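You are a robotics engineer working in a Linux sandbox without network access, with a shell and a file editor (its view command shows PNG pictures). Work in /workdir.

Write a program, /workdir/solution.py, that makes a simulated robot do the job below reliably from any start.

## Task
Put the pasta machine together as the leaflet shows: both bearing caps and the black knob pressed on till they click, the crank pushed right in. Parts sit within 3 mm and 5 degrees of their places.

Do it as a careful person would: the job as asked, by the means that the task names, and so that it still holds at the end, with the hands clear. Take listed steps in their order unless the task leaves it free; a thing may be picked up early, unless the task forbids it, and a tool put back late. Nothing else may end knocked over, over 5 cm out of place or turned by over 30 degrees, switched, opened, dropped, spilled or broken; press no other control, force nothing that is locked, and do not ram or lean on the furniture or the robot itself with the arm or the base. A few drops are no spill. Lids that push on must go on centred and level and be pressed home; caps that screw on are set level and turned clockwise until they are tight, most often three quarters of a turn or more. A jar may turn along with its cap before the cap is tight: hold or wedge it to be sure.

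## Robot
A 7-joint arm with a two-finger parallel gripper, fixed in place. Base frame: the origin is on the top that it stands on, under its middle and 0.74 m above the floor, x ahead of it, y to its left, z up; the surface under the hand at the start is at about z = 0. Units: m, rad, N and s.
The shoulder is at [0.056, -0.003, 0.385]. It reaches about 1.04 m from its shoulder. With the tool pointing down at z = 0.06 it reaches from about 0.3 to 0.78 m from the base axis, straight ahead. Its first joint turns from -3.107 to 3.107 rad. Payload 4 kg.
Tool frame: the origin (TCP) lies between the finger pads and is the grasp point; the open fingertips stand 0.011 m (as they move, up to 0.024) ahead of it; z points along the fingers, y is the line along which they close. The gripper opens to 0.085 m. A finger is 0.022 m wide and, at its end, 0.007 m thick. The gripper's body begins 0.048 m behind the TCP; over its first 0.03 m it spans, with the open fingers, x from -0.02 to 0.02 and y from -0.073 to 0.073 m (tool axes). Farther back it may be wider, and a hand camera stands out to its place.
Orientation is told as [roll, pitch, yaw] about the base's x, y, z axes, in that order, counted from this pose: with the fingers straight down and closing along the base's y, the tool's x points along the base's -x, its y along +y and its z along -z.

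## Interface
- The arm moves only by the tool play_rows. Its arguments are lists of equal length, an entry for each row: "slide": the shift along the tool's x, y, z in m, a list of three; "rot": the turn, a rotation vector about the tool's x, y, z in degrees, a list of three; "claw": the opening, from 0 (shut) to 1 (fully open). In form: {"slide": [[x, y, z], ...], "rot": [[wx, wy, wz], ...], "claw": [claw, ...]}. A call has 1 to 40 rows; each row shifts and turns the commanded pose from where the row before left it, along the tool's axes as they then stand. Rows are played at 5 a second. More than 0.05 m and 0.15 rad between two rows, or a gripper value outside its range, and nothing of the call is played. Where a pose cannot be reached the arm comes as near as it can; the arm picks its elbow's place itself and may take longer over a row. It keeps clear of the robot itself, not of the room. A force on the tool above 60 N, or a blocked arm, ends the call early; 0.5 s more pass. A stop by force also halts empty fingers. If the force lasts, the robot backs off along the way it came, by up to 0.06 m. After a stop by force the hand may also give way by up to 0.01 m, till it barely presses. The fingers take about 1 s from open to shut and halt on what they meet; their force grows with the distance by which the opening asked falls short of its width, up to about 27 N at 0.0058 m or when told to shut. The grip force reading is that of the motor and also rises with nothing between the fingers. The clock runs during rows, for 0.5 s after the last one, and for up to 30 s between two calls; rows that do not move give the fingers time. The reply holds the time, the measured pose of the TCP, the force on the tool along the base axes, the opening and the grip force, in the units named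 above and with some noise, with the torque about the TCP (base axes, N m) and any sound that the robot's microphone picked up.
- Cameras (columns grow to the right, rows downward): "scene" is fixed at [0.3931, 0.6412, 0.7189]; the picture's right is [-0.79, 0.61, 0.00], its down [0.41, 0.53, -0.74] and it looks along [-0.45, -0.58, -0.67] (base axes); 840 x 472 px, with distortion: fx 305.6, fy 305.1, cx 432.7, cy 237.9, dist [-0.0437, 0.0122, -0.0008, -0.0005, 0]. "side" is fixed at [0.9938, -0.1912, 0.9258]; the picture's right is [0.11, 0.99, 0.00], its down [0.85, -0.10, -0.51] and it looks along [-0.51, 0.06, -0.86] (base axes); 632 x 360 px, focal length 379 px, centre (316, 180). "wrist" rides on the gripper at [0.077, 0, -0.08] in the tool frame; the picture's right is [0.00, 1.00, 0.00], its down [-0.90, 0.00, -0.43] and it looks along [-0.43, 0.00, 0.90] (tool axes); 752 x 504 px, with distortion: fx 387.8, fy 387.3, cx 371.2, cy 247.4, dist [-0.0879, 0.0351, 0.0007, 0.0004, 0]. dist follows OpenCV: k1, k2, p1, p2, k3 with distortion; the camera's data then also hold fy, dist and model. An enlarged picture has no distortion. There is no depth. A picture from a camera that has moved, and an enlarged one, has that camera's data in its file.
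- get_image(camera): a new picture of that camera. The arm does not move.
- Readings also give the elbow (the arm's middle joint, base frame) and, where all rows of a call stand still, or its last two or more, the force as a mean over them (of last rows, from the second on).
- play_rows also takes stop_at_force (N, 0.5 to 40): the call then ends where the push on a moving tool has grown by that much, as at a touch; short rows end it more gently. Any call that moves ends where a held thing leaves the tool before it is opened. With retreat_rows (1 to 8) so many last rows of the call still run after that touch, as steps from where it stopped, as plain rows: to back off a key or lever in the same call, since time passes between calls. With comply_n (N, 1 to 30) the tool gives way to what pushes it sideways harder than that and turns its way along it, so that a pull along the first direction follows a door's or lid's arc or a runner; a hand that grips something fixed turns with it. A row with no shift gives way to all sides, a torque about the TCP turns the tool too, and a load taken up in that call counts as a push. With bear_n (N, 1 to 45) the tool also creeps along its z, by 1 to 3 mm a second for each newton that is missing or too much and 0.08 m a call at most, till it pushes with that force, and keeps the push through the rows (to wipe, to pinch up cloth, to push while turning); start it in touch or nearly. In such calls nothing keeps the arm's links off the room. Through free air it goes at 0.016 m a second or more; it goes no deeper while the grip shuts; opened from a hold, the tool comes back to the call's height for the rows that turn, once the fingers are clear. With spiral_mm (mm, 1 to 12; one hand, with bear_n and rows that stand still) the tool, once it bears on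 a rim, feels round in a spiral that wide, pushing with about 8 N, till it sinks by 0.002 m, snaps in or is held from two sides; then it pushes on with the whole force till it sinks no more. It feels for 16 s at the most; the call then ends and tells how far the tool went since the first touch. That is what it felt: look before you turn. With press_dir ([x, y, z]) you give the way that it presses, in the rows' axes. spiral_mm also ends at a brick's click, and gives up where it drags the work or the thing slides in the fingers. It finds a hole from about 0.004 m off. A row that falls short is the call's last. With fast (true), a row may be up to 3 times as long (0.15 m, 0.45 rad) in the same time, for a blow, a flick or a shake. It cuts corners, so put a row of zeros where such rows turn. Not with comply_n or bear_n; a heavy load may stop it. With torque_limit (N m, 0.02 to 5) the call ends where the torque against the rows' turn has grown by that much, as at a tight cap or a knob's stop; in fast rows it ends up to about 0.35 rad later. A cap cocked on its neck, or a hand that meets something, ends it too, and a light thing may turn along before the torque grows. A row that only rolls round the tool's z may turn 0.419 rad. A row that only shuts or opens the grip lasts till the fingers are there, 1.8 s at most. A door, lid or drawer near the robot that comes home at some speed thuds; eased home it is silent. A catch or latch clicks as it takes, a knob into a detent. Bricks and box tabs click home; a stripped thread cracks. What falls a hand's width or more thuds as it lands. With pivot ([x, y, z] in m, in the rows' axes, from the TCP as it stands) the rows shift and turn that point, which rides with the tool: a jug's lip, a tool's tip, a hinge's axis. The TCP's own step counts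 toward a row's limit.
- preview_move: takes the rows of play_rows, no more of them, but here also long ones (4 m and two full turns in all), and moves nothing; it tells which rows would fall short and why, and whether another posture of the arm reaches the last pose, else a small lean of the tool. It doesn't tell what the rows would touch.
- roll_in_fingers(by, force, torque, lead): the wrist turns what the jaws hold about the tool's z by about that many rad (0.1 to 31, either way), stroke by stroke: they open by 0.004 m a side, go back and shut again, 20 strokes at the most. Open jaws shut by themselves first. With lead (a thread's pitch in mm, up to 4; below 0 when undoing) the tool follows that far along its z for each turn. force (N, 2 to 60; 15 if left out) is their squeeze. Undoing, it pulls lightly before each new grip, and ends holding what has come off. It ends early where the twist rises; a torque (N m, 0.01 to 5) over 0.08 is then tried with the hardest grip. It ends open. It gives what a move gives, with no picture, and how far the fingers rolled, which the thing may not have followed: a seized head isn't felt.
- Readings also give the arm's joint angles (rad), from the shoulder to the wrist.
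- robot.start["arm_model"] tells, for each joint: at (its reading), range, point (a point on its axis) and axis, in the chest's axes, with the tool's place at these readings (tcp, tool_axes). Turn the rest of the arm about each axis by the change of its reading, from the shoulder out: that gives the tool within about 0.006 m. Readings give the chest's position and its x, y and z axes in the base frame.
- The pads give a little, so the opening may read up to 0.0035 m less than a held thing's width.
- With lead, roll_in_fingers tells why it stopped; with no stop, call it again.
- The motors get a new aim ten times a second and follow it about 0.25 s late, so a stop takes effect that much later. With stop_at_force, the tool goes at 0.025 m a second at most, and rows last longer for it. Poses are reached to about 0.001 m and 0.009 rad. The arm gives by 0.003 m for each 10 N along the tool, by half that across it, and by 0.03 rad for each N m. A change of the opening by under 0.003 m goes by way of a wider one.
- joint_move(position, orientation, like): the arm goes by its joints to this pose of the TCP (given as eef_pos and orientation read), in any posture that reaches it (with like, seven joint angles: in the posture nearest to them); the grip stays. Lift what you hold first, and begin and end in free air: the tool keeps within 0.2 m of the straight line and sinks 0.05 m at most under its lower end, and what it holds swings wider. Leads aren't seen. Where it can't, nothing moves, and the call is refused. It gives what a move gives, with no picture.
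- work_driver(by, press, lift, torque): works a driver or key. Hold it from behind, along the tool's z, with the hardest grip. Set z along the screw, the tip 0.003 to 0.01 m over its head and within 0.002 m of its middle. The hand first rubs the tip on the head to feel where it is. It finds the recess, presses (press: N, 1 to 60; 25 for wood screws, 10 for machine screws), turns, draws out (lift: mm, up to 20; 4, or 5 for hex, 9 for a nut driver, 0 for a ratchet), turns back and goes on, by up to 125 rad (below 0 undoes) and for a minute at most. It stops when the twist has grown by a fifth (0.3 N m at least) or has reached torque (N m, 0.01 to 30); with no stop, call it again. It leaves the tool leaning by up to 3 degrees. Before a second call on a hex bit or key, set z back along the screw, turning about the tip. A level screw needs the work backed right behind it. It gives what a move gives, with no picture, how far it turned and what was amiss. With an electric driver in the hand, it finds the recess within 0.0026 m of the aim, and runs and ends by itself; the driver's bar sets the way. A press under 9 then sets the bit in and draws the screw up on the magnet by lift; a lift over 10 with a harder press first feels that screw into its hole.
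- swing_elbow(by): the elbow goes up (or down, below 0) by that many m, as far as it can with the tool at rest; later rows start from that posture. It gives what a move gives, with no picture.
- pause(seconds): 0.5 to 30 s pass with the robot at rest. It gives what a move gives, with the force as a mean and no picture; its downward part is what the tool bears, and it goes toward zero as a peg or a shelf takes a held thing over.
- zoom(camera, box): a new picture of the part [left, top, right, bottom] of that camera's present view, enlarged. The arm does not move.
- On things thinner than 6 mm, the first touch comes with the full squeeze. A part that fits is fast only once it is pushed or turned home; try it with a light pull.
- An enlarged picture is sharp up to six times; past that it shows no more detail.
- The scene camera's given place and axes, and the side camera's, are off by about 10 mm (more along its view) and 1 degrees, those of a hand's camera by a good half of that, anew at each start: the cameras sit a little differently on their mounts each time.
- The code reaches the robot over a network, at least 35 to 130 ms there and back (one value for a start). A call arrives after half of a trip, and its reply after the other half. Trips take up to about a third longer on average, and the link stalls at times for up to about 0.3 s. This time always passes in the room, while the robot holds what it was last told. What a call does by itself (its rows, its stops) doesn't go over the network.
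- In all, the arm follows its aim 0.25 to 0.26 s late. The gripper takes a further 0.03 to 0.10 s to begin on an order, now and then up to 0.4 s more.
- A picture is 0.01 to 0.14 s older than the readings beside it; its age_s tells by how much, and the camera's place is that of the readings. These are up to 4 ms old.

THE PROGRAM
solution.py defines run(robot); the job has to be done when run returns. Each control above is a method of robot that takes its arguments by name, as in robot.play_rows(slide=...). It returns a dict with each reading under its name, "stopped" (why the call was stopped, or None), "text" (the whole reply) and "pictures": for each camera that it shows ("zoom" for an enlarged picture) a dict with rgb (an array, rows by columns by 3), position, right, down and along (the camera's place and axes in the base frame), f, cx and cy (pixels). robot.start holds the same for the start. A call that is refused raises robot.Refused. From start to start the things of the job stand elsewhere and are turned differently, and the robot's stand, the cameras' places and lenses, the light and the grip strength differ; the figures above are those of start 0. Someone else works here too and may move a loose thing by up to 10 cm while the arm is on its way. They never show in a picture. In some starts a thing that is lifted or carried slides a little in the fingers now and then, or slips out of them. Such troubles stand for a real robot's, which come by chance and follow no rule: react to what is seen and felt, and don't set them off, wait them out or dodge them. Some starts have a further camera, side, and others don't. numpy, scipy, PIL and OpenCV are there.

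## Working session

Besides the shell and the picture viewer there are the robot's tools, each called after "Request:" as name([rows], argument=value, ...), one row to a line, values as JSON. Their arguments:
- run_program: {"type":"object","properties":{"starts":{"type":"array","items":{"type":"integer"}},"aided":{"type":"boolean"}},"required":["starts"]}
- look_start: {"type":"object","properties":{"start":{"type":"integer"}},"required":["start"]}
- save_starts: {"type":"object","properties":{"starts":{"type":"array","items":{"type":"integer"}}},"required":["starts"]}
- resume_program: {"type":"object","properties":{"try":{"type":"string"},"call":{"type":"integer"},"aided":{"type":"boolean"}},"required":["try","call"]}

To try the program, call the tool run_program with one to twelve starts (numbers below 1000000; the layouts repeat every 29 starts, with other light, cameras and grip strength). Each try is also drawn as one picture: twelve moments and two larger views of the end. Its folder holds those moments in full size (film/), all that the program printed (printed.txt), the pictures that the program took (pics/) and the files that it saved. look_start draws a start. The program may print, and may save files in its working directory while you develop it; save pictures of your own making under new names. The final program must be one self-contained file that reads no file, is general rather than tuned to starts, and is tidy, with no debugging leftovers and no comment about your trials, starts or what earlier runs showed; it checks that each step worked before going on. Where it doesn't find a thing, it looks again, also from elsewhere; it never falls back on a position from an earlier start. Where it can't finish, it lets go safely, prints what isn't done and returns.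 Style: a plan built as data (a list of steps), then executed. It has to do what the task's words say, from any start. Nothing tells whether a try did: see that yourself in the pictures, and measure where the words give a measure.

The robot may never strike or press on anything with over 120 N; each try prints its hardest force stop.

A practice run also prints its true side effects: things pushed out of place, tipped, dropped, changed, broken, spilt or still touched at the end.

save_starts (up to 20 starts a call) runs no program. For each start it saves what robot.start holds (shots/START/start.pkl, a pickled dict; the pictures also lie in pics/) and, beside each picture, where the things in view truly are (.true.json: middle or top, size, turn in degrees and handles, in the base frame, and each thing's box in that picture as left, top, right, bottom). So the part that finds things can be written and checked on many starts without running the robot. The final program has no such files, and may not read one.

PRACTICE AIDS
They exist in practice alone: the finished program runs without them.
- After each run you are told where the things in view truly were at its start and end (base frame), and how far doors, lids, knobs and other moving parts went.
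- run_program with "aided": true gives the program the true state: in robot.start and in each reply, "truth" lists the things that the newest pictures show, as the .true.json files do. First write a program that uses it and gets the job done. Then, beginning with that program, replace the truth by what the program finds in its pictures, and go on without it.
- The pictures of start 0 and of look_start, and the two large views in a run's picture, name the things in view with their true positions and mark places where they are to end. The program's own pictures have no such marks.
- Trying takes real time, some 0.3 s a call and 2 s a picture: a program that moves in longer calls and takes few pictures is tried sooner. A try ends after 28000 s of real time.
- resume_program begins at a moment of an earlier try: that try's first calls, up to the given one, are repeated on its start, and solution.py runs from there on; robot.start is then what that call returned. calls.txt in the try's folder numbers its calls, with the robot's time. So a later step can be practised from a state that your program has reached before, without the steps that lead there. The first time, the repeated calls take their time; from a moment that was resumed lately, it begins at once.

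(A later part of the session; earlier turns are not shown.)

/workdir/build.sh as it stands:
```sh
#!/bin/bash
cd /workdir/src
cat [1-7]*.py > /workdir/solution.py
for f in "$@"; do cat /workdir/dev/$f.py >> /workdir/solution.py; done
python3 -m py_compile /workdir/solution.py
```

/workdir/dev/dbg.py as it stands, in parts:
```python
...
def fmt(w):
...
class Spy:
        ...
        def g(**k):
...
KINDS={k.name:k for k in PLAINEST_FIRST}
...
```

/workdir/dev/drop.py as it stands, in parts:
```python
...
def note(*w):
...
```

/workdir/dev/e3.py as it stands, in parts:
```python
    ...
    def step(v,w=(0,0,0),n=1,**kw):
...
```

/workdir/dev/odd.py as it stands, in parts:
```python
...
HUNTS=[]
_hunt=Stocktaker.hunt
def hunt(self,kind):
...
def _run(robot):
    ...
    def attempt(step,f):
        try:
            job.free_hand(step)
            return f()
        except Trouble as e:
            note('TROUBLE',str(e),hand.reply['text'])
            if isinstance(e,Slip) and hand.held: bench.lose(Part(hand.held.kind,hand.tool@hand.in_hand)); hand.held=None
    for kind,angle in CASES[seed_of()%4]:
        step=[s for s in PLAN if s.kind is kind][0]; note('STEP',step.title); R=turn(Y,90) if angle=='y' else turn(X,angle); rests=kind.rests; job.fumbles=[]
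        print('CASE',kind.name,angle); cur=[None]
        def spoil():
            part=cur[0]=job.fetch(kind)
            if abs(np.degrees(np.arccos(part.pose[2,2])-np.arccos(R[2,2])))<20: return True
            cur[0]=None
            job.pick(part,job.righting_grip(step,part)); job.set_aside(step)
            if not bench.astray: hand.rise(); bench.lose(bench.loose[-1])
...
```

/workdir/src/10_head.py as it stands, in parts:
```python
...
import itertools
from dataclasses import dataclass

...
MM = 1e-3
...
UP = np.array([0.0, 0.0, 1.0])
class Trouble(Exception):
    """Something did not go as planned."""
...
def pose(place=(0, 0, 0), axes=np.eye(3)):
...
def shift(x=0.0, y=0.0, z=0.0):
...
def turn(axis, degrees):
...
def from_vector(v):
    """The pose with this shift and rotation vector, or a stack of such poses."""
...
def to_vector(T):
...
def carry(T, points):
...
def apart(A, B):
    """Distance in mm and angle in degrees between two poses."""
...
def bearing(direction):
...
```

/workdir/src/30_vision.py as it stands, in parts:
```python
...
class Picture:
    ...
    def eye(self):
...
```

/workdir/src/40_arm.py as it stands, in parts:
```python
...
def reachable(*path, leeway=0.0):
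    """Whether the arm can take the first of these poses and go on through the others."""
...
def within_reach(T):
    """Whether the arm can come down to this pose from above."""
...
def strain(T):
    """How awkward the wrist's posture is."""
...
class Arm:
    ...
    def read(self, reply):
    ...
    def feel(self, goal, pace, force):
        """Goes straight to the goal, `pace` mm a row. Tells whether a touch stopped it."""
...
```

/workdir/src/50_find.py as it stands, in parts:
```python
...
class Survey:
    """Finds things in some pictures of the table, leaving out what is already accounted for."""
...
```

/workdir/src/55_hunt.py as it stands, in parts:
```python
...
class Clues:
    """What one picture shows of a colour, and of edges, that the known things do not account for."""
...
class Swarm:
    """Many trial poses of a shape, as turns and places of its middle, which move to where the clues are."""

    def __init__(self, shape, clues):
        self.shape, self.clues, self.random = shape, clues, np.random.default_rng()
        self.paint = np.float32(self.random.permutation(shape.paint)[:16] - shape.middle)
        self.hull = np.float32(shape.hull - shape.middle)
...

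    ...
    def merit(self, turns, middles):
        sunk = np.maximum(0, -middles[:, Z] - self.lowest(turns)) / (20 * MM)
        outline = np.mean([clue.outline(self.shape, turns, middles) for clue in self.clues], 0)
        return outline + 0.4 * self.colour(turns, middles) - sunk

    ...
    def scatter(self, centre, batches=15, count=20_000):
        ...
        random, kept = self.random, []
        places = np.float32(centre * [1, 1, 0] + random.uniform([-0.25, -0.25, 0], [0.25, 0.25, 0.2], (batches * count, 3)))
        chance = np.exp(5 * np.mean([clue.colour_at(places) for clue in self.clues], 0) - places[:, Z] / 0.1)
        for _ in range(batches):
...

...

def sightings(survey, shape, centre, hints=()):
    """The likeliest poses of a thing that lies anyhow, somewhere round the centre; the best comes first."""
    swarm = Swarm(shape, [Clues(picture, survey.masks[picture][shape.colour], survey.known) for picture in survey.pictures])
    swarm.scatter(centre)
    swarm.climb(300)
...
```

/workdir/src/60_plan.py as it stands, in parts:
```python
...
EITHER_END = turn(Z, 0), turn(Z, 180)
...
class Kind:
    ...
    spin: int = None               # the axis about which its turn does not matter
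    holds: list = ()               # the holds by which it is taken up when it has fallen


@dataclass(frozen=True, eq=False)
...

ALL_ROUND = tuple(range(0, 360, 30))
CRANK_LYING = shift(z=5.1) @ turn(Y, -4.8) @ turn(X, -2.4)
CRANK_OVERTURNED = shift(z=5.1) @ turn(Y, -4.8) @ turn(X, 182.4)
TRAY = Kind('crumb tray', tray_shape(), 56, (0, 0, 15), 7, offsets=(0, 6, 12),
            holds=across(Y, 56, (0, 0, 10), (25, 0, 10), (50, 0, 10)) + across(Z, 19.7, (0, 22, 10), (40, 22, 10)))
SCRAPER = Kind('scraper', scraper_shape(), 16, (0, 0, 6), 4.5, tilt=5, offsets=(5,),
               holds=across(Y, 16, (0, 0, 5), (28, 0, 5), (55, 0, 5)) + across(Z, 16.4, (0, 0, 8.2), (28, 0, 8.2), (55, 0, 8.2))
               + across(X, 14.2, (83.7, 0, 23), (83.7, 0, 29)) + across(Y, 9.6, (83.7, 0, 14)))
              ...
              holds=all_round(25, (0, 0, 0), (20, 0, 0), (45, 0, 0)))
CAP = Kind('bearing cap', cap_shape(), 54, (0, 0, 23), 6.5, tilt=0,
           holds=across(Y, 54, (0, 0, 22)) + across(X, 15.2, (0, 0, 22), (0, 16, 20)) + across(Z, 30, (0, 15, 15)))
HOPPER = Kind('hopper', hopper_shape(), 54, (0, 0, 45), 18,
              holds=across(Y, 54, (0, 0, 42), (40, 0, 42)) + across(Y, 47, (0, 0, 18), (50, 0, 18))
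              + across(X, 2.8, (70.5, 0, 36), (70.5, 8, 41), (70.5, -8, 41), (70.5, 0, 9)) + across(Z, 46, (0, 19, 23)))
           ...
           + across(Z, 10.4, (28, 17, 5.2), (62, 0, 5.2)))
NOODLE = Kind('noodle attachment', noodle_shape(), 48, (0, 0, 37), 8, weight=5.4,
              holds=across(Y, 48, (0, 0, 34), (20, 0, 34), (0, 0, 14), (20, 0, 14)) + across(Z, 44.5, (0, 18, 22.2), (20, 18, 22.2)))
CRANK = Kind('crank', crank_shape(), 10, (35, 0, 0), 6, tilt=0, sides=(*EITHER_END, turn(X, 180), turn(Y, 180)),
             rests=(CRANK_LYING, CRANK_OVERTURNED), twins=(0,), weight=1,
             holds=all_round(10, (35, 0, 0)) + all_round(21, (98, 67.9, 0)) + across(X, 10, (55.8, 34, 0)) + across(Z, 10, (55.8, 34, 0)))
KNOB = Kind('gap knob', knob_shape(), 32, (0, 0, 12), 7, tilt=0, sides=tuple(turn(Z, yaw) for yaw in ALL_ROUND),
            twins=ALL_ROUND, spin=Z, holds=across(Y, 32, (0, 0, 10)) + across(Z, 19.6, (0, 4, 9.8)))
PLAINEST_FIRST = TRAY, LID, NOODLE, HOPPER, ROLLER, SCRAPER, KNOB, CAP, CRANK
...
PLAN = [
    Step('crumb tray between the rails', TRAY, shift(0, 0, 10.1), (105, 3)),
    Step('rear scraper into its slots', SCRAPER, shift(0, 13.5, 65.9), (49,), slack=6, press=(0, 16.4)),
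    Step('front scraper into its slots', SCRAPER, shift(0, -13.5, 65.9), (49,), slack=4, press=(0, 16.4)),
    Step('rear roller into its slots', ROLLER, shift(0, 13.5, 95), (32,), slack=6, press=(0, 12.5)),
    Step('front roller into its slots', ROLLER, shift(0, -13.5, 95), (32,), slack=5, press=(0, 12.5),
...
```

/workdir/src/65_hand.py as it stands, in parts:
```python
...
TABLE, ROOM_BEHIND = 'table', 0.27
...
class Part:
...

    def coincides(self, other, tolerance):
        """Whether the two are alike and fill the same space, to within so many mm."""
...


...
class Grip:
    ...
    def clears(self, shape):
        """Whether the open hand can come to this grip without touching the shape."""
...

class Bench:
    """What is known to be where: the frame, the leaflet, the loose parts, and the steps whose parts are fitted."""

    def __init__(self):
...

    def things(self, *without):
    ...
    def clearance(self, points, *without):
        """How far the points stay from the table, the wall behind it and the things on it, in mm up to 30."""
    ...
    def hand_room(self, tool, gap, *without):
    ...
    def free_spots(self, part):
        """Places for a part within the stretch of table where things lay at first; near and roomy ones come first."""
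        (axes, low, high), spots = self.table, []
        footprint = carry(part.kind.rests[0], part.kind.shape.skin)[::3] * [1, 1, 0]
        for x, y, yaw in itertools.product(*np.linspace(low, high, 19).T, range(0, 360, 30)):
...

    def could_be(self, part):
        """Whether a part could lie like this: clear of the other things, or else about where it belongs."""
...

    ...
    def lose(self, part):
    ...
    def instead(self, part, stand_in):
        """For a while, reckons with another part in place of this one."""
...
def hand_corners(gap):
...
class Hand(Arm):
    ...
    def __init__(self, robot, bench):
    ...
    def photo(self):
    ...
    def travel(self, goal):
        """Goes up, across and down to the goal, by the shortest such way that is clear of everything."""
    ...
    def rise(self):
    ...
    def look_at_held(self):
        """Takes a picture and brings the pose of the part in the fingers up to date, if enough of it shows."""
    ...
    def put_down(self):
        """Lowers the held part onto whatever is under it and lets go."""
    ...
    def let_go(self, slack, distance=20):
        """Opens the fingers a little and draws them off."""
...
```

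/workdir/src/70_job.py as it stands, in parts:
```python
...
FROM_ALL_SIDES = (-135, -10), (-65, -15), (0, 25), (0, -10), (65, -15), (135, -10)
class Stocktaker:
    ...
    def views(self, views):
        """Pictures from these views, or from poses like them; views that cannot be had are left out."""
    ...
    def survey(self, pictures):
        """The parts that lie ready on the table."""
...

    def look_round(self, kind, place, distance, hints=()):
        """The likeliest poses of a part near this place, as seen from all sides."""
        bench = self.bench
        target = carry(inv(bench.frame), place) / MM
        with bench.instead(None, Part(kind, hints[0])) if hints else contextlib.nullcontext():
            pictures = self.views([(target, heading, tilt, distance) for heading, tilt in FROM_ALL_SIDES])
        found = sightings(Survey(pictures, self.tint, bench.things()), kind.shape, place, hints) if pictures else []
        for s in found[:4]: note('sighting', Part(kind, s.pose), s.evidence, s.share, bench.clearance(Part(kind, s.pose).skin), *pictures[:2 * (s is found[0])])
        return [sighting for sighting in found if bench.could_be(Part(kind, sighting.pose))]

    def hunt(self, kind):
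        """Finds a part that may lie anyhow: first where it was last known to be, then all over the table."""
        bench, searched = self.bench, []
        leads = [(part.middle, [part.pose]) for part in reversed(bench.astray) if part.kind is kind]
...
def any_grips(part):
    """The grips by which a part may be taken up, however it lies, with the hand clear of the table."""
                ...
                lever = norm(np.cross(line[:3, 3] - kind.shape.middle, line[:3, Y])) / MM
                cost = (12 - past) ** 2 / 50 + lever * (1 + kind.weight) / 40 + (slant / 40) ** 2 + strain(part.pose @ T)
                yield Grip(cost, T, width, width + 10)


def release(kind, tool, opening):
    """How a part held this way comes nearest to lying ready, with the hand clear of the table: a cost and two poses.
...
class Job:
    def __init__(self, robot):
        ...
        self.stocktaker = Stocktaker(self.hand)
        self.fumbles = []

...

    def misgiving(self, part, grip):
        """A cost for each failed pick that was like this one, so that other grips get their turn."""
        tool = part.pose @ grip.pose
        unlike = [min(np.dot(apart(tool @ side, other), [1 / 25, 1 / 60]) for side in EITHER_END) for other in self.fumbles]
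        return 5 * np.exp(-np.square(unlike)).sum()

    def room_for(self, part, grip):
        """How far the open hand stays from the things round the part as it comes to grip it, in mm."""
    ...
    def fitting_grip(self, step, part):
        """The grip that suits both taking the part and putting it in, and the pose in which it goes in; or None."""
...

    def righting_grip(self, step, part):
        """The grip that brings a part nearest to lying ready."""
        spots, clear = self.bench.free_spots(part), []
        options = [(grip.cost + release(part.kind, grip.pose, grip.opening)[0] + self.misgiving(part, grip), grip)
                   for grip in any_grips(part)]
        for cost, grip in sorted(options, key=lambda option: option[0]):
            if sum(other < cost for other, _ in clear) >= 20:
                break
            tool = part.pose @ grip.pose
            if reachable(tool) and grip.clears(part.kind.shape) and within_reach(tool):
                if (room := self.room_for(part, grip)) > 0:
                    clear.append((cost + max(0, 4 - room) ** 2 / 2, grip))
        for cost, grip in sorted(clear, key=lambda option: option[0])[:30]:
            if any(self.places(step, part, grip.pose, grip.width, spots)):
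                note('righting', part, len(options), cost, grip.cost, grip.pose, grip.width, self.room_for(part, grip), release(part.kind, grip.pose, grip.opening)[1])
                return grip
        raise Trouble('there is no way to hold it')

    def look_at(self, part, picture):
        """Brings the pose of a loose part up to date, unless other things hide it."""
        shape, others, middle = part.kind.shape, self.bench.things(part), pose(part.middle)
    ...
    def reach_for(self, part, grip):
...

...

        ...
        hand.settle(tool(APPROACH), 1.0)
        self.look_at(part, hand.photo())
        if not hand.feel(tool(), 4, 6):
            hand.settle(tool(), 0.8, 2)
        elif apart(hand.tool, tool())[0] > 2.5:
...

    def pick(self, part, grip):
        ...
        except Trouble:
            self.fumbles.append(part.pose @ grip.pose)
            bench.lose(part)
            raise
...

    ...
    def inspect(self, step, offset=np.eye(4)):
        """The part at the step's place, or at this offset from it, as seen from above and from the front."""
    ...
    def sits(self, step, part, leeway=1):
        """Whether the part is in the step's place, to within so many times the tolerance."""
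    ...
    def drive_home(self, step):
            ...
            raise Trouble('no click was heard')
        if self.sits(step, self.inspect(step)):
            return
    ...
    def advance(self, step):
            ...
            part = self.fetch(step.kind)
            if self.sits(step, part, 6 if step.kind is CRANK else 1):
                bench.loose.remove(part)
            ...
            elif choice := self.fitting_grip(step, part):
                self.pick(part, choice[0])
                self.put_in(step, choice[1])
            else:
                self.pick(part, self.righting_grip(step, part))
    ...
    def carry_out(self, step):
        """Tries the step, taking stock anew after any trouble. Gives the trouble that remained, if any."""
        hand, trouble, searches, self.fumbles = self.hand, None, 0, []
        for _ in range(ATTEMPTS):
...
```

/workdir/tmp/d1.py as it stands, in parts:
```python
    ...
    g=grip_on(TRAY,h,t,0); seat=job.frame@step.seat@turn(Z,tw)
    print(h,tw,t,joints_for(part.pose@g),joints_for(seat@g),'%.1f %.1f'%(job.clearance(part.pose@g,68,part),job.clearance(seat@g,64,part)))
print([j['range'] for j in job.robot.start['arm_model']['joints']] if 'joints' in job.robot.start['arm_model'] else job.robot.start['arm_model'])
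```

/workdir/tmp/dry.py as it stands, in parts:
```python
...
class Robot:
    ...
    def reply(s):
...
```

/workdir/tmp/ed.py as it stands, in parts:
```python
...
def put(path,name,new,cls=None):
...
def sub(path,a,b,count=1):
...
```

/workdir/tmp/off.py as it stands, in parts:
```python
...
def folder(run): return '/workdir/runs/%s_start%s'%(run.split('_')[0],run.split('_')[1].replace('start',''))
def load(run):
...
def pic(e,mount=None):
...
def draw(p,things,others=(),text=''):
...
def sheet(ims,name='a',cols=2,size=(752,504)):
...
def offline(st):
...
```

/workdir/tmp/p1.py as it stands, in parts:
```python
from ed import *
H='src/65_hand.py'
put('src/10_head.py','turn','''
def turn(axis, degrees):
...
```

```bash
cd /workdir && cp -r src src_v3 && cat > tmp/e.py <<'E'
from ed import *
U='src/55_hunt.py'; H='src/65_hand.py'
# ---- kinds
sub(P,'''    holds: list = ()               # the holds by which it is taken up when it has fallen
''','''    holds: list = ()               # the holds by which it is taken up when it has fallen
    halfway: tuple = ()            # how it may lie between upside down and upright
''')
sub(P,"ALL_ROUND = tuple","ON_ITS_SIDE = (turn(X, 90),)\nALL_ROUND = tuple")
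sub(P,"offsets=(0, 6, 12),\n","offsets=(0, 6, 12), halfway=ON_ITS_SIDE,\n")
sub(P,"tilt=5, offsets=(5,),\n","tilt=5, offsets=(5,), halfway=ON_ITS_SIDE,\n")
sub(P,"6.5, tilt=0,\n","6.5, tilt=0, halfway=(turn(Y, 90),),\n")
sub(P,"(0, 0, 45), 18,\n","(0, 0, 45), 18, halfway=(turn(X, 79),),\n")
sub(P,"8, weight=5.4,\n","8, weight=5.4, halfway=ON_ITS_SIDE,\n")
sub(P,"twins=ALL_ROUND, spin=Z, holds=","twins=ALL_ROUND, spin=Z, halfway=ON_ITS_SIDE,\n            holds=")
# ---- bench
sub(H,'''    def coincides(self, other, tolerance):''','''    def sits(self, seat, leeway=1):
        """Whether it has this pose, to within so many times the tolerance."""
        offsets = np.array([to_vector(inv(self.pose @ turn(Z, twin)) @ seat) for twin in self.kind.twins]) / leeway
        if self.kind.spin is not None:
            offsets[:, 3 + self.kind.spin] = 0
        return np.any((norm(offsets[:, :3], axis=1) < 2.5 * MM) & (np.degrees(norm(offsets[:, 3:], axis=1)) < 4.2))

    def coincides(self, other, tolerance):''')
put(H,'could_be','''    def open_seats(self, kind):
        return [self.frame @ step.seat for step in PLAN if step.kind is kind and step not in self.fitted]

    def could_be(self, part):
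        """Whether a part could lie like this: clear of the other things, or else about where it belongs."""
        return self.clearance(part.skin) > -5 or any(part.sits(seat, 6) for seat in self.open_seats(part.kind))

    def beyond(self, places):
        """How far these places lie in front of the stretch of table where things lay at first, or out of the arm's reach."""
        axes, low, _ = self.table
        return np.maximum(low[Y] - 0.05 - carry(inv(axes), places)[:, Y], norm(places[:, :2], axis=1) - 0.95).clip(0)
''','Bench')
sub(H,"footprint = carry(part.kind.rests[0], part.kind.shape.skin)[::3] * [1, 1, 0]","footprint = carry(grounded(part.kind, part.kind.rests[0]), part.kind.shape.skin)[::3] * [1, 1, 0]")
sub(H,'''class Bench:''','''def grounded(kind, T):
    """The pose, turned like this one, in which a part lies on the table with its middle over the origin."""
    return pose(-np.r_[carry(T, kind.shape.middle)[:2], carry(T, kind.shape.hull)[:, Z].min()]) @ T


class Bench:''')
# ---- swarm
sub(U,'''    def __init__(self, shape, clues):
        self.shape, self.clues, self.random = shape, clues, np.random.default_rng()
''','''    def __init__(self, shape, clues, beyond):
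        self.shape, self.clues, self.beyond, self.random = shape, clues, beyond, np.random.default_rng()
''')
sub(U,"sunk = np.maximum(0, -middles[:, Z] - self.lowest(turns)) / (20 * MM)","amiss = (np.maximum(0, -middles[:, Z] - self.lowest(turns)) + self.beyond(middles)) / (20 * MM)")
sub(U,"middles) - sunk","middles) - amiss")
sub(U,"- places[:, Z] / 0.1)","- places[:, Z] / 0.1 - self.beyond(places) / 0.01)")
sub(U,'''def sightings(survey, shape, centre, hints=()):
    """The likeliest poses of a thing that lies anyhow, somewhere round the centre; the best comes first."""
    swarm = Swarm(shape, [Clues(picture, survey.masks[picture][shape.colour], survey.known) for picture in survey.pictures])
''','''def sightings(survey, shape, centre, beyond, hints):
    """The likeliest poses of a thing that lies anyhow round the centre, not beyond the table; the best comes first."""
    clues = [Clues(picture, survey.masks[picture][shape.colour], survey.known) for picture in survey.pictures]
    swarm = Swarm(shape, clues, beyond)
''')
put(J,'look_round','''    def look_round(self, kind, place, distance, hints=()):
        """The likeliest poses of a part near this place, as seen from all sides."""
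        bench = self.bench
        target = carry(inv(bench.frame), place) / MM
        with bench.instead(None, Part(kind, hints[0])) if hints else contextlib.nullcontext():
            pictures = self.views([(target, heading, tilt, distance) for heading, tilt in FROM_ALL_SIDES])
        if not pictures:
            return []
        hints = [*hints, *(seat for seat in bench.open_seats(kind) if norm((seat[:3, 3] - place)[:2]) < 0.15)]
        found = sightings(Survey(pictures, self.tint, bench.things()), kind.shape, place, bench.beyond, hints)
        for s in found[:4]: note('sighting', Part(kind, s.pose), s.evidence, s.share, bench.clearance(Part(kind, s.pose).skin), *pictures[:2 * (s is found[0])])
        return [sighting for sighting in found if sighting.evidence > 15 and bench.could_be(Part(kind, sighting.pose))]
''','Stocktaker')
# ---- turning
sub(J,"+ (slant / 40) ** 2 + strain(part.pose @ T)\n","+ (slant / 40) ** 2\n")
put(J,'release','''def release(kind, rest, grip):
    """The cost of setting a part down so that it comes to this rest, and the pose in which to let go of it.

    Where the hand would meet the table, the part is tilted on an edge, but less than would topple it.
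    """
    body, hand = carry(rest, kind.shape.hull), carry(rest @ grip.pose, hand_corners(grip.opening))
    back, tilts = -(rest @ grip.pose)[:3, Z], np.radians(np.arange(0, 91, 3))
    heading = turn(Z, bearing(back))[:3, :3]
    ups = np.outer(np.cos(tilts), UP) + np.outer(np.sin(tilts), heading[:, X])
    lowest, slants = (body @ ups.T).min(0), np.degrees(np.arccos(np.clip(ups @ back, -1, 1)))
    heights, middles = np.maximum(lowest - (hand @ ups.T).min(0) + MM, 0), ups @ carry(rest, kind.shape.middle) - lowest
    toppling = tilts[1 + np.argmax(np.diff(middles[1:], append=0) < 0)]
    falls = heights + middles - middles[0]
    costs = (4 * (tilts > 0) + 9 * (tilts / toppling) ** 2 + heights / (2 * MM) + falls / MM * (2 + kind.weight) / 40
             + (slants / 50) ** 2 + 99 * ((slants > 78) | (tilts > toppling)))
    i = costs.argmin()
    edge = body[(body @ ups[i]).argmin()]
    tipped = from_vector(np.r_[edge * [1, 1, 0] + heights[i] * UP, -tilts[i] * heading[:, Y]]) @ pose(-edge)
    return costs[i], tipped @ rest


@dataclass(eq=False)
class Landing:
    """A way for a part to lie on the table after it has been set down."""
    rest: np.ndarray
    cost: float = 0                # of what is then left to do till it lies ready
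    onward: list = ()              # the grips that do it, in the axes of the spot where it lies


def landings(part):
    """The ways in which a part may be set down: ready, or else so that one more move makes it ready."""
    kind = part.kind
    found = [Landing(grounded(kind, rest)) for rest in kind.rests]
    ready = [landing.rest for landing in found]
    for rest, twins in ((part.pose, (0,)), *((side, kind.twins) for side in kind.halfway)):
        rest = grounded(kind, rest)
        options = sorted(((grip.cost + min(release(kind, goal, grip)[0] for goal in ready), grip)
                          for grip in any_grips(Part(kind, rest))), key=lambda option: option[0])
        options = list(itertools.islice((option for option in options if option[1].clears(kind.shape)), 12))
        if options:
            least = min(options[0][0], 60)
            onward = [replace(grip, pose=rest @ grip.pose) for cost, grip in options if cost < options[0][0] + 2]
            found += [Landing(rest @ turn(Z, twin), 3 + least, onward) for twin in twins]
    return found
''')
sub('src/10_head.py','from dataclasses import dataclass','from dataclasses import dataclass, replace')
put(J,'misgiving','''    def misgiving(self, part, grip):
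        """A cost for each grip like this one that has been tried in vain, so that others get their turn."""
        likes = [turn(Z, twin) @ grip.pose @ side for twin in part.kind.twins[::len(part.kind.twins) // 2 or 1] for side in EITHER_END]
        unlike = [min(norm((T - tried)[:3] / [1.4, 1.4, 1.4, 0.025]) for T in likes) for tried in self.tried]
        return 5 * np.exp(-np.square(unlike)).sum()
''','Job')
sub(J,"part.kind.twins[::len(part.kind.twins) // 2 or 1]","part.kind.twins")
sub(J,"self.fumbles = []","self.tried = []")
sub(J,"searches, self.fumbles =","searches, self.tried =")
sub(J,"            self.fumbles.append(part.pose @ grip.pose)\n","")
sub(J,'''        self.look_at(part, hand.photo())
        if not''','''        self.look_at(part, hand.photo())
        self.tried.append(grip.pose)
        if not''')
put(J,'places','''    def can_take(self, part, grip):
        return within_reach(part.pose @ grip.pose) and self.room_for(part, grip) > 4

    def places(self, step, part, grip, landing, spots):
        """Where to let go of a part held this way so that the work can go on, and how it should then lie."""
        bench, shape, tipped = self.bench, part.kind.shape, release(part.kind, landing.rest, grip)[1]
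        roomy = (spot for spot in spots if reachable(T := spot @ tipped @ grip.pose) and strain(T) < 1.7 and within_reach(T)
                 and all(bench.clearance(carry(spot @ U, shape.skin), part, TABLE) > 8 for U in (tipped, landing.rest))
                 and all(bench.hand_room(pose(UP * 4 * MM) @ T @ shift(z=-back), grip.opening, part) > 8 for back in (0, 40)))
        for spot in itertools.islice(roomy, 40 if landing.onward else 20):
            with bench.instead(part, Part(part.kind, spot @ landing.rest)) as stand_in:
                if landing.onward:
                    suits = any(self.can_take(stand_in, replace(g, pose=inv(landing.rest) @ g.pose)) for g in landing.onward)
                else:
                    suits = self.fitting_grip(step, stand_in)
            if suits:
                yield spot @ tipped, spot @ landing.rest
''','Job')
put(J,'righting_grip','''    def righting_grip(self, step, part):
        """The grip that brings a part nearest to lying ready."""
        spots, goals, options, clear = self.bench.free_spots(part), landings(part), [], []
        for grip in any_grips(part):
            if reachable(tool := part.pose @ grip.pose):
                cost = grip.cost + strain(tool) + self.misgiving(part, grip)
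                options += [(cost + goal.cost + release(part.kind, goal.rest, grip)[0], grip, goal) for goal in goals]
        for cost, grip, goal in sorted(options, key=lambda option: option[0]):
            if cost > 99 or sum(option[0] < cost for option in clear) >= 30:
                break
            if sum(option[2] is goal for option in clear if option[0] < cost) < 10 and grip.clears(part.kind.shape):
                if within_reach(part.pose @ grip.pose) and (room := self.room_for(part, grip)) > 0:
                    clear.append((cost + max(0, 4 - room) ** 2 / 2, grip, goal))
        for cost, grip, goal in sorted(clear, key=lambda option: option[0]):
            if any(self.places(step, part, grip, goal, spots)):
                note('righting', part, len(options), cost, grip.cost, grip.pose, grip.width, self.room_for(part, grip), goal.rest, goal.cost, release(part.kind, goal.rest, grip)[1])
                return grip
        self.bench.lose(part)
        raise Trouble('there is no way to hold it')
''','Job')
put(J,'set_aside','''    def bring_to_free_spot(self, step):
        """Brings the held part over a place for it. Gives the pose in which to let go, and how it should then lie."""
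        hand = self.hand
        part, grip = Part(hand.held.kind, hand.tool @ hand.in_hand), Grip(0, inv(hand.in_hand), hand.width, hand.width + 10)
        spots = self.bench.free_spots(part)
        options = [(goal.cost + release(part.kind, goal.rest, grip)[0], goal) for goal in landings(part)]
        for cost, goal in sorted(options, key=lambda option: option[0]):
            for tipped, lying in self.places(step, part, grip, goal, spots) if cost < 99 else ():
                with contextlib.suppress(NoWay):
                    hand.travel(pose(UP * 20 * MM) @ tipped @ grip.pose)
                    return tipped, lying, not goal.onward and max(apart(tipped, lying)) < 2
        hand.put_down()
        raise Trouble('there is no place to set it down')

    def set_aside(self, step):
        """Sets the held part down on a free spot, lying as nearly ready as the grip allows."""
        hand, bench = self.hand, self.bench
        tipped, lying, ready = self.bring_to_free_spot(step)
        part = Part(hand.held.kind, lying)
        hand.look_at_held()
        hand.feel(pose(UP * 4 * MM) @ tipped @ inv(hand.in_hand), 4, 6)
        hand.feel(pose(UP * -3 * MM * (max(apart(tipped, lying)) < 2)) @ tipped @ inv(hand.in_hand), 1.2, 5)
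        note('aside', ready, tipped, hand.tool @ hand.in_hand, hand.reply['text'])
        bench.loose.append(part)
        hand.let_go(10, 20 if ready else 45)
        if not ready:
            hand.rise()
            bench.lose(part)
''','Job')
put(J,'sits','','Job')
sub(J,"self.sits(step, self.inspect(step))","self.inspect(step).sits(self.bench.frame @ step.seat)",0)
sub(J,"self.sits(step, part, 6 if step.kind is CRANK else 1)","part.sits(bench.frame @ step.seat, 6 if step.kind is CRANK else 1)")
sub(J,'''                self.pick(part, choice[0])
''','''                self.pick(part, choice[0])
                self.tried.pop()
''')
E
PYTHONPATH=tmp python3 tmp/e.py && sed -i 's/job.fumbles=\[\]/job.tried=[]/' dev/odd.py && ./build.sh dbg && cat > tmp/t.py <<'E'
from off import *
import time
for run,c,k in (('030_100',292,2),('030_103',645,9),('030_101',None,8)):
    if c is None: c=sorted(int(f.split('_')[-1][:-4]) for f in glob.glob(folder(run)+'/hunt_*'))[2]
    h=pickle.load(open(folder(run)+'/hunt_%d.pkl'%c,'rb'))
    job=offline(h['state']); b=job.bench
    part=Part(KINDS[h['kind']],h['pose']); b.astray=[]; b.loose.append(part)
    print(fmt(part))
    t=time.time(); print([(fmt(l.rest),round(l.cost,1),len(l.onward)) for l in landings(part)],time.time()-t)
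    for i in range(2):
        t=time.time(); g=job.righting_grip(PLAN[k],part); print('%.0fs'%(time.time()-t),open('log.txt').read().split('\n')[-2])
        job.tried.append(g.pose)
E
python3 tmp/t.py | sed 's/  */ /g'
```

```text
scraper<[427.21 19.55 8.12] [-90.65 -0.12 132.32]>
[('<[0. 0. 0.] [0. 0. 0.]>', 0, 0), ('<[8.84 8.05 8.27] [-90.65 -0.12 132.32]>', np.float64(8.0), 12), ('<[ 0. 11.95 8. ] [90. 0. 0.]>', np.float64(8.0), 12), ('<[ 0. 11.95 8. ] [-90. 0. 180.]>', np.float64(8.0), 12)] 0.20413661003112793
5s 0 0s righting scraper<[427.21 19.55 8.12] [-90.65 -0.12 132.32]> 1228 9.53 1.34 <[ -3.47 -19.7 8.2 ] [ 90. 0. 170.]> 16.40 6.95 <[ 0. 11.95 8. ] [-90. 0. 180.]> 8.02 <[ 0. 11.95 8. ] [-90. 0. 180.]>
6s 0 0s righting scraper<[427.21 19.55 8.12] [-90.65 -0.12 132.32]> 1228 12.14 2.32 <[ 24.53 -19.7 8.2 ] [ 90. 0. 170.]> 16.40 7.00 <[ 0. 11.95 8. ] [-90. 0. 180.]> 8.02 <[ 0. 11.95 8. ] [-90. 0. 180.]>
noodle attachment<[325.13 -45.51 50.94] [179.79 0.11 25.69]>
[('<[0. 0. 0.] [0. 0. 0.]>', 0, 0), ('<[ 0. 0.1 50.81] [179.79 0.11 25.69]>', np.float64(26.2), 12), ('<[ 0. 25.3 24. ] [90. 0. 0.]>', np.float64(15.7), 12), ('<[ 0. 25.3 24. ] [-90. 0. 180.]>', np.float64(15.7), 12)] 0.2666316032409668
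13s 0 0s righting noodle attachment<[325.13 -45.51 50.94] [179.79 0.11 25.69]> 968 31.13 3.49 <[-20. 0. 24.26] [ 0. 0. -0.]> 48 3.05 <[ 0. 0.1 50.81] [179.79 0.11 25.69]> 26.17 <[ 0. 0.1 50.81] [179.79 0.11 25.69]>
13s 0 0s righting noodle attachment<[325.13 -45.51 50.94] [179.79 0.11 25.69]> 968 36.13 3.49 <[-20. 0. 24.26] [ 0. 0. -0.]> 48 3.05 <[ 0. 0.1 50.81] [179.79 0.11 25.69]> 26.17 <[ 0. 0.1 50.81] [179.79 0.11 25.69]>
hopper lid<[ 494.16 -112.17 43.99] [-177.54 -13.29 142.53]>
[('<[0. 0. 0.] [0. 0. 0.]>', 0, 0), ('<[ 3.33 -1.69 33.49] [-177.54 -13.29 142.53]>', np.float64(16.0), 12)] 0.16140031814575195
7s 0 0s righting hopper lid<[ 494.16 -112.17 43.99] [-177.54 -13.29 142.53]> 1950 17.23 1.02 <[-25. 0. 0.72] [ 0. 0. 180.]> 55.40 3.90 <[ 3.33 -1.69 33.49] [-177.54 -13.29 142.53]> 16.03 <[ 3.33 -1.69 33.49] [-177.54 -13.29 142.53]>
7s 0 0s righting hopper lid<[ 494.16 -112.17 43.99] [-177.54 -13.29 142.53]> 1950 19.54 0.91 <[-2.13 0. -3.1 ] [ 0. -10. 180.]> 55.40 3.29 <[ 3.33 -1.69 33.49] [-177.54 -13.29 142.53]> 16.03 <[ 3.33 -1.69 33.49] [-177.54 -13.29 142.53]>
```

```bash
cd /workdir && cat > tmp/t.py <<'E'
from off import *
import time
h=pickle.load(open(folder('030_103')+'/hunt_645.pkl','rb'))
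job=offline(h['state']); b=job.bench
part=Part(KINDS[h['kind']],h['pose']); b.astray=[]; b.loose.append(part)
spots=b.free_spots(part); print(len(spots))
for l in landings(part):
    o=sorted(((g.cost+l.cost+release(part.kind,l.rest,g)[0],g) for g in any_grips(part)),key=lambda o:o[0])
    print(fmt(l.rest),l.cost)
    for c,g in o[:6:2]: print('   %.1f %.1f'%(c,g.cost),fmt(g.pose),fmt(release(part.kind,l.rest,g)[1]),g.clears(part.kind.shape),within_reach(part.pose@g.pose),job.room_for(part,g),len(list(job.places(PLAN[9],part,g,l,spots))))
    if l.onward: print('   onward',[fmt(inv(l.rest)@g.pose) for g in l.onward[:2]], fmt(release(part.kind,np.eye(4),replace(l.onward[0],pose=inv(l.rest)@l.onward[0].pose))[1]))
E
python3 tmp/t.py | sed 's/  */ /g'
```

```text
282
<[0. 0. 0.] [0. 0. 0.]> 0
 20.5 3.6 <[-8.44 0. 29.13] [ 0. 60. 0.]> <[11.55 0. 52.89] [-0. 45. -0.]> False False -90.23133898628515 20
 20.6 3.6 <[ 8.44 0. 29.13] [ -0. 60. 180.]> <[-11.55 0. 52.89] [ 0. -45. 0.]> False False -5.955983395314432 20
 20.9 4.0 <[-11.9 0. 27.13] [ 0. 60. 0.]> <[11.55 0. 52.89] [-0. 45. -0.]> False False -95.14001220001106 20
<[ 0. 0.1 50.81] [179.79 0.11 25.69]> 26.167239445850623
 27.6 1.4 <[ 0. 0. 24.26] [0. 0. 0.]> <[ 0. 0.1 50.81] [179.79 0.11 25.69]> True True -11.826246858045394 35
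 27.6 1.4 <[ 0. 0. 24.26] [ 0. 0. 180.]> <[ 0. 0.1 50.81] [179.79 0.11 25.69]> True True -11.826246858045394 35
 27.7 1.5 <[-1.69 0. 24.41] [ 0. 10. 0.]> <[ 0. 0.1 50.81] [179.79 0.11 25.69]> True False -2.0395952881666624 26
 onward ['<[-36.67 0. 7.93] [-0. 70. -0.]>', '<[36.67 -0. 7.93] [ 0. 70. 180.]>'] <[15.97 -0. 45.92] [ 0. 39. 0.]>
<[ 0. 25.3 24. ] [90. 0. 0.]> 15.71194955389591
 27.3 2.2 <[-2.39 0. 0.47] [ 0. 10. 0.]> <[ 2.57 10.72 46.11] [113.68 4.05 0.85]> True False -4.460210482104931 39
 27.3 2.2 <[-2.39 0. 0.47] [ 0. -10. 180.]> <[ 2.57 10.72 46.11] [113.68 4.05 0.85]> True False -4.460210482104931 37
 27.3 2.2 <[2.39 0. 0.47] [ 0. -10. 0.]> <[-2.57 10.72 46.11] [113.68 -4.05 -0.85]> True True -9.917422608385948 38
 onward ['<[-1.79 28.17 22.2 ] [90. 0. 10.]>', '<[-1.79 28.17 22.2 ] [ -90. 0. -170.]>'] <[ 0.53 -3. 14.35] [23.68 4.05 0.85]>
<[ 0. 25.3 24. ] [-90. 0. 180.]> 15.71194955389591
 27.3 2.2 <[-2.39 0. 0.47] [ 0. 10. 0.]> <[-2.57 10.72 46.11] [-113.68 4.05 179.15]> True False -4.460210482104931 37
 27.3 2.2 <[-2.39 0. 0.47] [ 0. -10. 180.]> <[-2.57 10.72 46.11] [-113.68 4.05 179.15]> True False -4.460210482104931 38
 27.3 2.2 <[2.39 0. 0.47] [ 0. -10. 0.]> <[ 2.57 10.72 46.11] [-113.68 -4.05 -179.15]> True True -9.917422608385948 37
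 onward ['<[ 1.79 -28.17 22.2 ] [ 90. 0. -170.]>', '<[ 1.79 -28.17 22.2 ] [-90. 0. 10.]>'] <[-0.53 3. 14.35] [-23.68 -4.05 0.85]>
```

```bash
cd /workdir && cat > tmp/rh.py <<'E'
# rh.py run call [first n]: redo the sightings of a stored hunt offline
from off import *
import time
h=pickle.load(open(folder(sys.argv[1])+'/hunt_%s.pkl'%sys.argv[2],'rb'))
job=offline(h['state']); b=job.bench; kind=KINDS[h['kind']]
a,n=(int(sys.argv[3]),int(sys.argv[4])) if len(sys.argv)>3 else (0,6)
es=h['pics'][a:a+n]; ps=[pic(e) for e in es]
lead=[p for p in b.astray if p.kind is kind][-1]
job.stocktaker.views=lambda v: ps
t=time.time(); found=job.stocktaker.look_round(kind,lead.middle*[1,1,0]+0.03*UP,320,[lead.pose])
ts={tuple(np.round(carry(inv(b.frame),np.array(t['centre']))/MM).tolist())+(t['tilt'],) for e in es for t in (e['truth'] or []) if t['name']==kind.name}
print('%.0fs'%(time.time()-t),len(h['pics']),'true',ts)
for s in found[:5]: print(fmt(inv(b.frame)@s.pose),np.round(carry(inv(b.frame),Part(kind,s.pose).middle)/MM),'%.0f %.2f'%(s.evidence,s.share))
sheet([draw(p,[(kind.shape,s.pose) for s in found[:1]],b.things()) for p in ps[:4]])
E
python3 tmp/rh.py 030_100 170; python3 tmp/rh.py 030_100 170 6 6;  python3 tmp/rh.py 030_102 477 0 6
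```

```text
18s 12 true {(-1.0, 13.0, 78.0, 0), (0.0, -13.0, 78.0, 0)}
<[ -0.   -13.43  66.  ] [-0.72 -0.01 -0.13]> [ -0. -13.  78.] 400 0.60
<[ -0.   -13.42  66.  ] [-0.67 -0.02 -0.13]> [ -0. -13.  78.] 399 0.60
<[ -4.98 -14.4   64.58] [-21.08  -0.91  -0.36]> [ -5. -10.  76.] 161 0.24
<[ -0.14 -13.25  91.75] [164.79  -0.48   0.36]> [ -0. -16.  80.] 62 0.11
18s 12 true {(-1.0, 13.0, 78.0, 0), (0.0, -13.0, 78.0, 0)}
<[  0.04 -13.35  65.91] [ -0.59   0.   179.84]> [  0. -13.  78.] 497 0.50
<[  0.03 -13.35  65.91] [ 0.62 -0.01 -0.17]> [  0. -13.  78.] 497 0.50
<[ -0.22 -13.66  85.48] [-176.46   -0.04   -0.1 ]> [ -0. -13.  74.] 175 0.24
<[  0.1  -13.52  91.33] [-172.06    0.08  179.82]> [  0. -15.  79.] 20 0.03
13s 7 true {(-19.0, -161.0, 21.0, 0), (-11.0, -86.0, 31.0, 0)}
```

View /workdir/tmp/a.png

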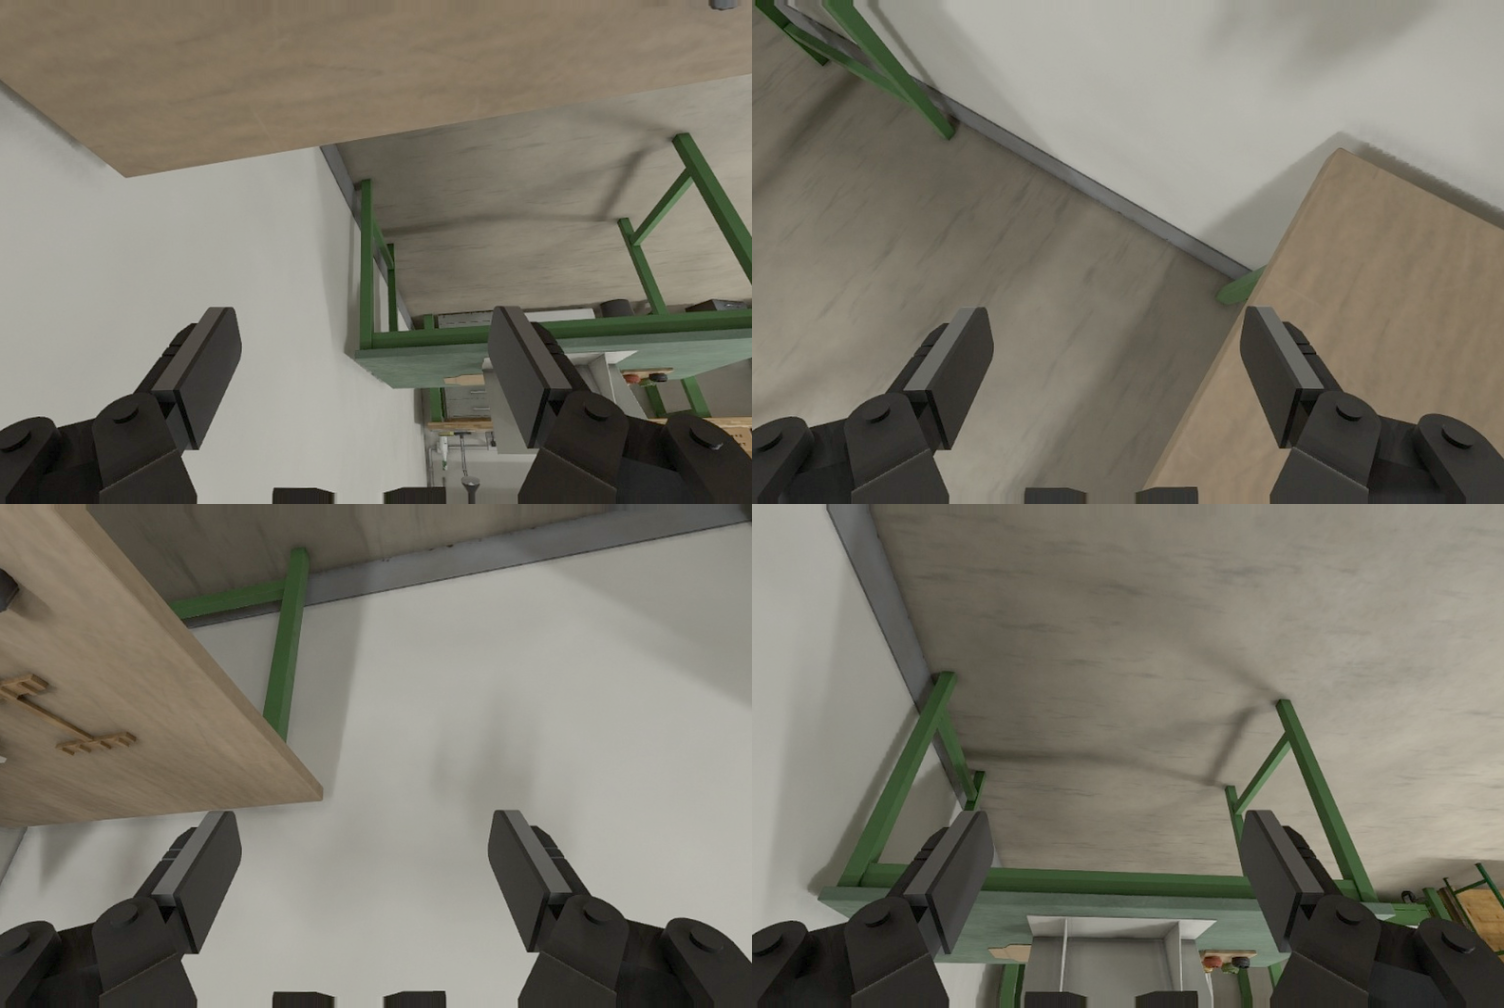

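```bash
cd /workdir; ls; wc -l src/*.py dev/*.py; cat build.sh
```

```text
__pycache__
build.sh
dev
log.txt
pics
runs
shots
solution.py
src
src_v1
src_v2
src_v3
start0
state_0.pkl
tmp
   106 src/10_head.py
   245 src/20_shapes.py
   186 src/30_vision.py
   188 src/40_arm.py
   127 src/50_find.py
   179 src/55_hunt.py
    99 src/60_plan.py
   298 src/65_hand.py
   582 src/70_job.py
    57 dev/base.py
    37 dev/data.py
    75 dev/dbg.py
    40 dev/drop.py
    17 dev/e1.py
    36 dev/e2.py
    32 dev/e3.py
    73 dev/fitshape.py
    82 dev/geo.py
     1 dev/o.py
    50 dev/odd.py
     8 dev/r.py
    75 dev/shapes.py
    35 dev/t1.py
    25 dev/t2.py
    14 dev/x1.py
    21 dev/x2.py
    14 dev/x3.py
  2702 total
#!/bin/bash
cd /workdir/src
cat [1-7]*.py > /workdir/solution.py
for f in "$@"; do cat /workdir/dev/$f.py >> /workdir/solution.py; done
python3 -m py_compile /workdir/solution.py
```

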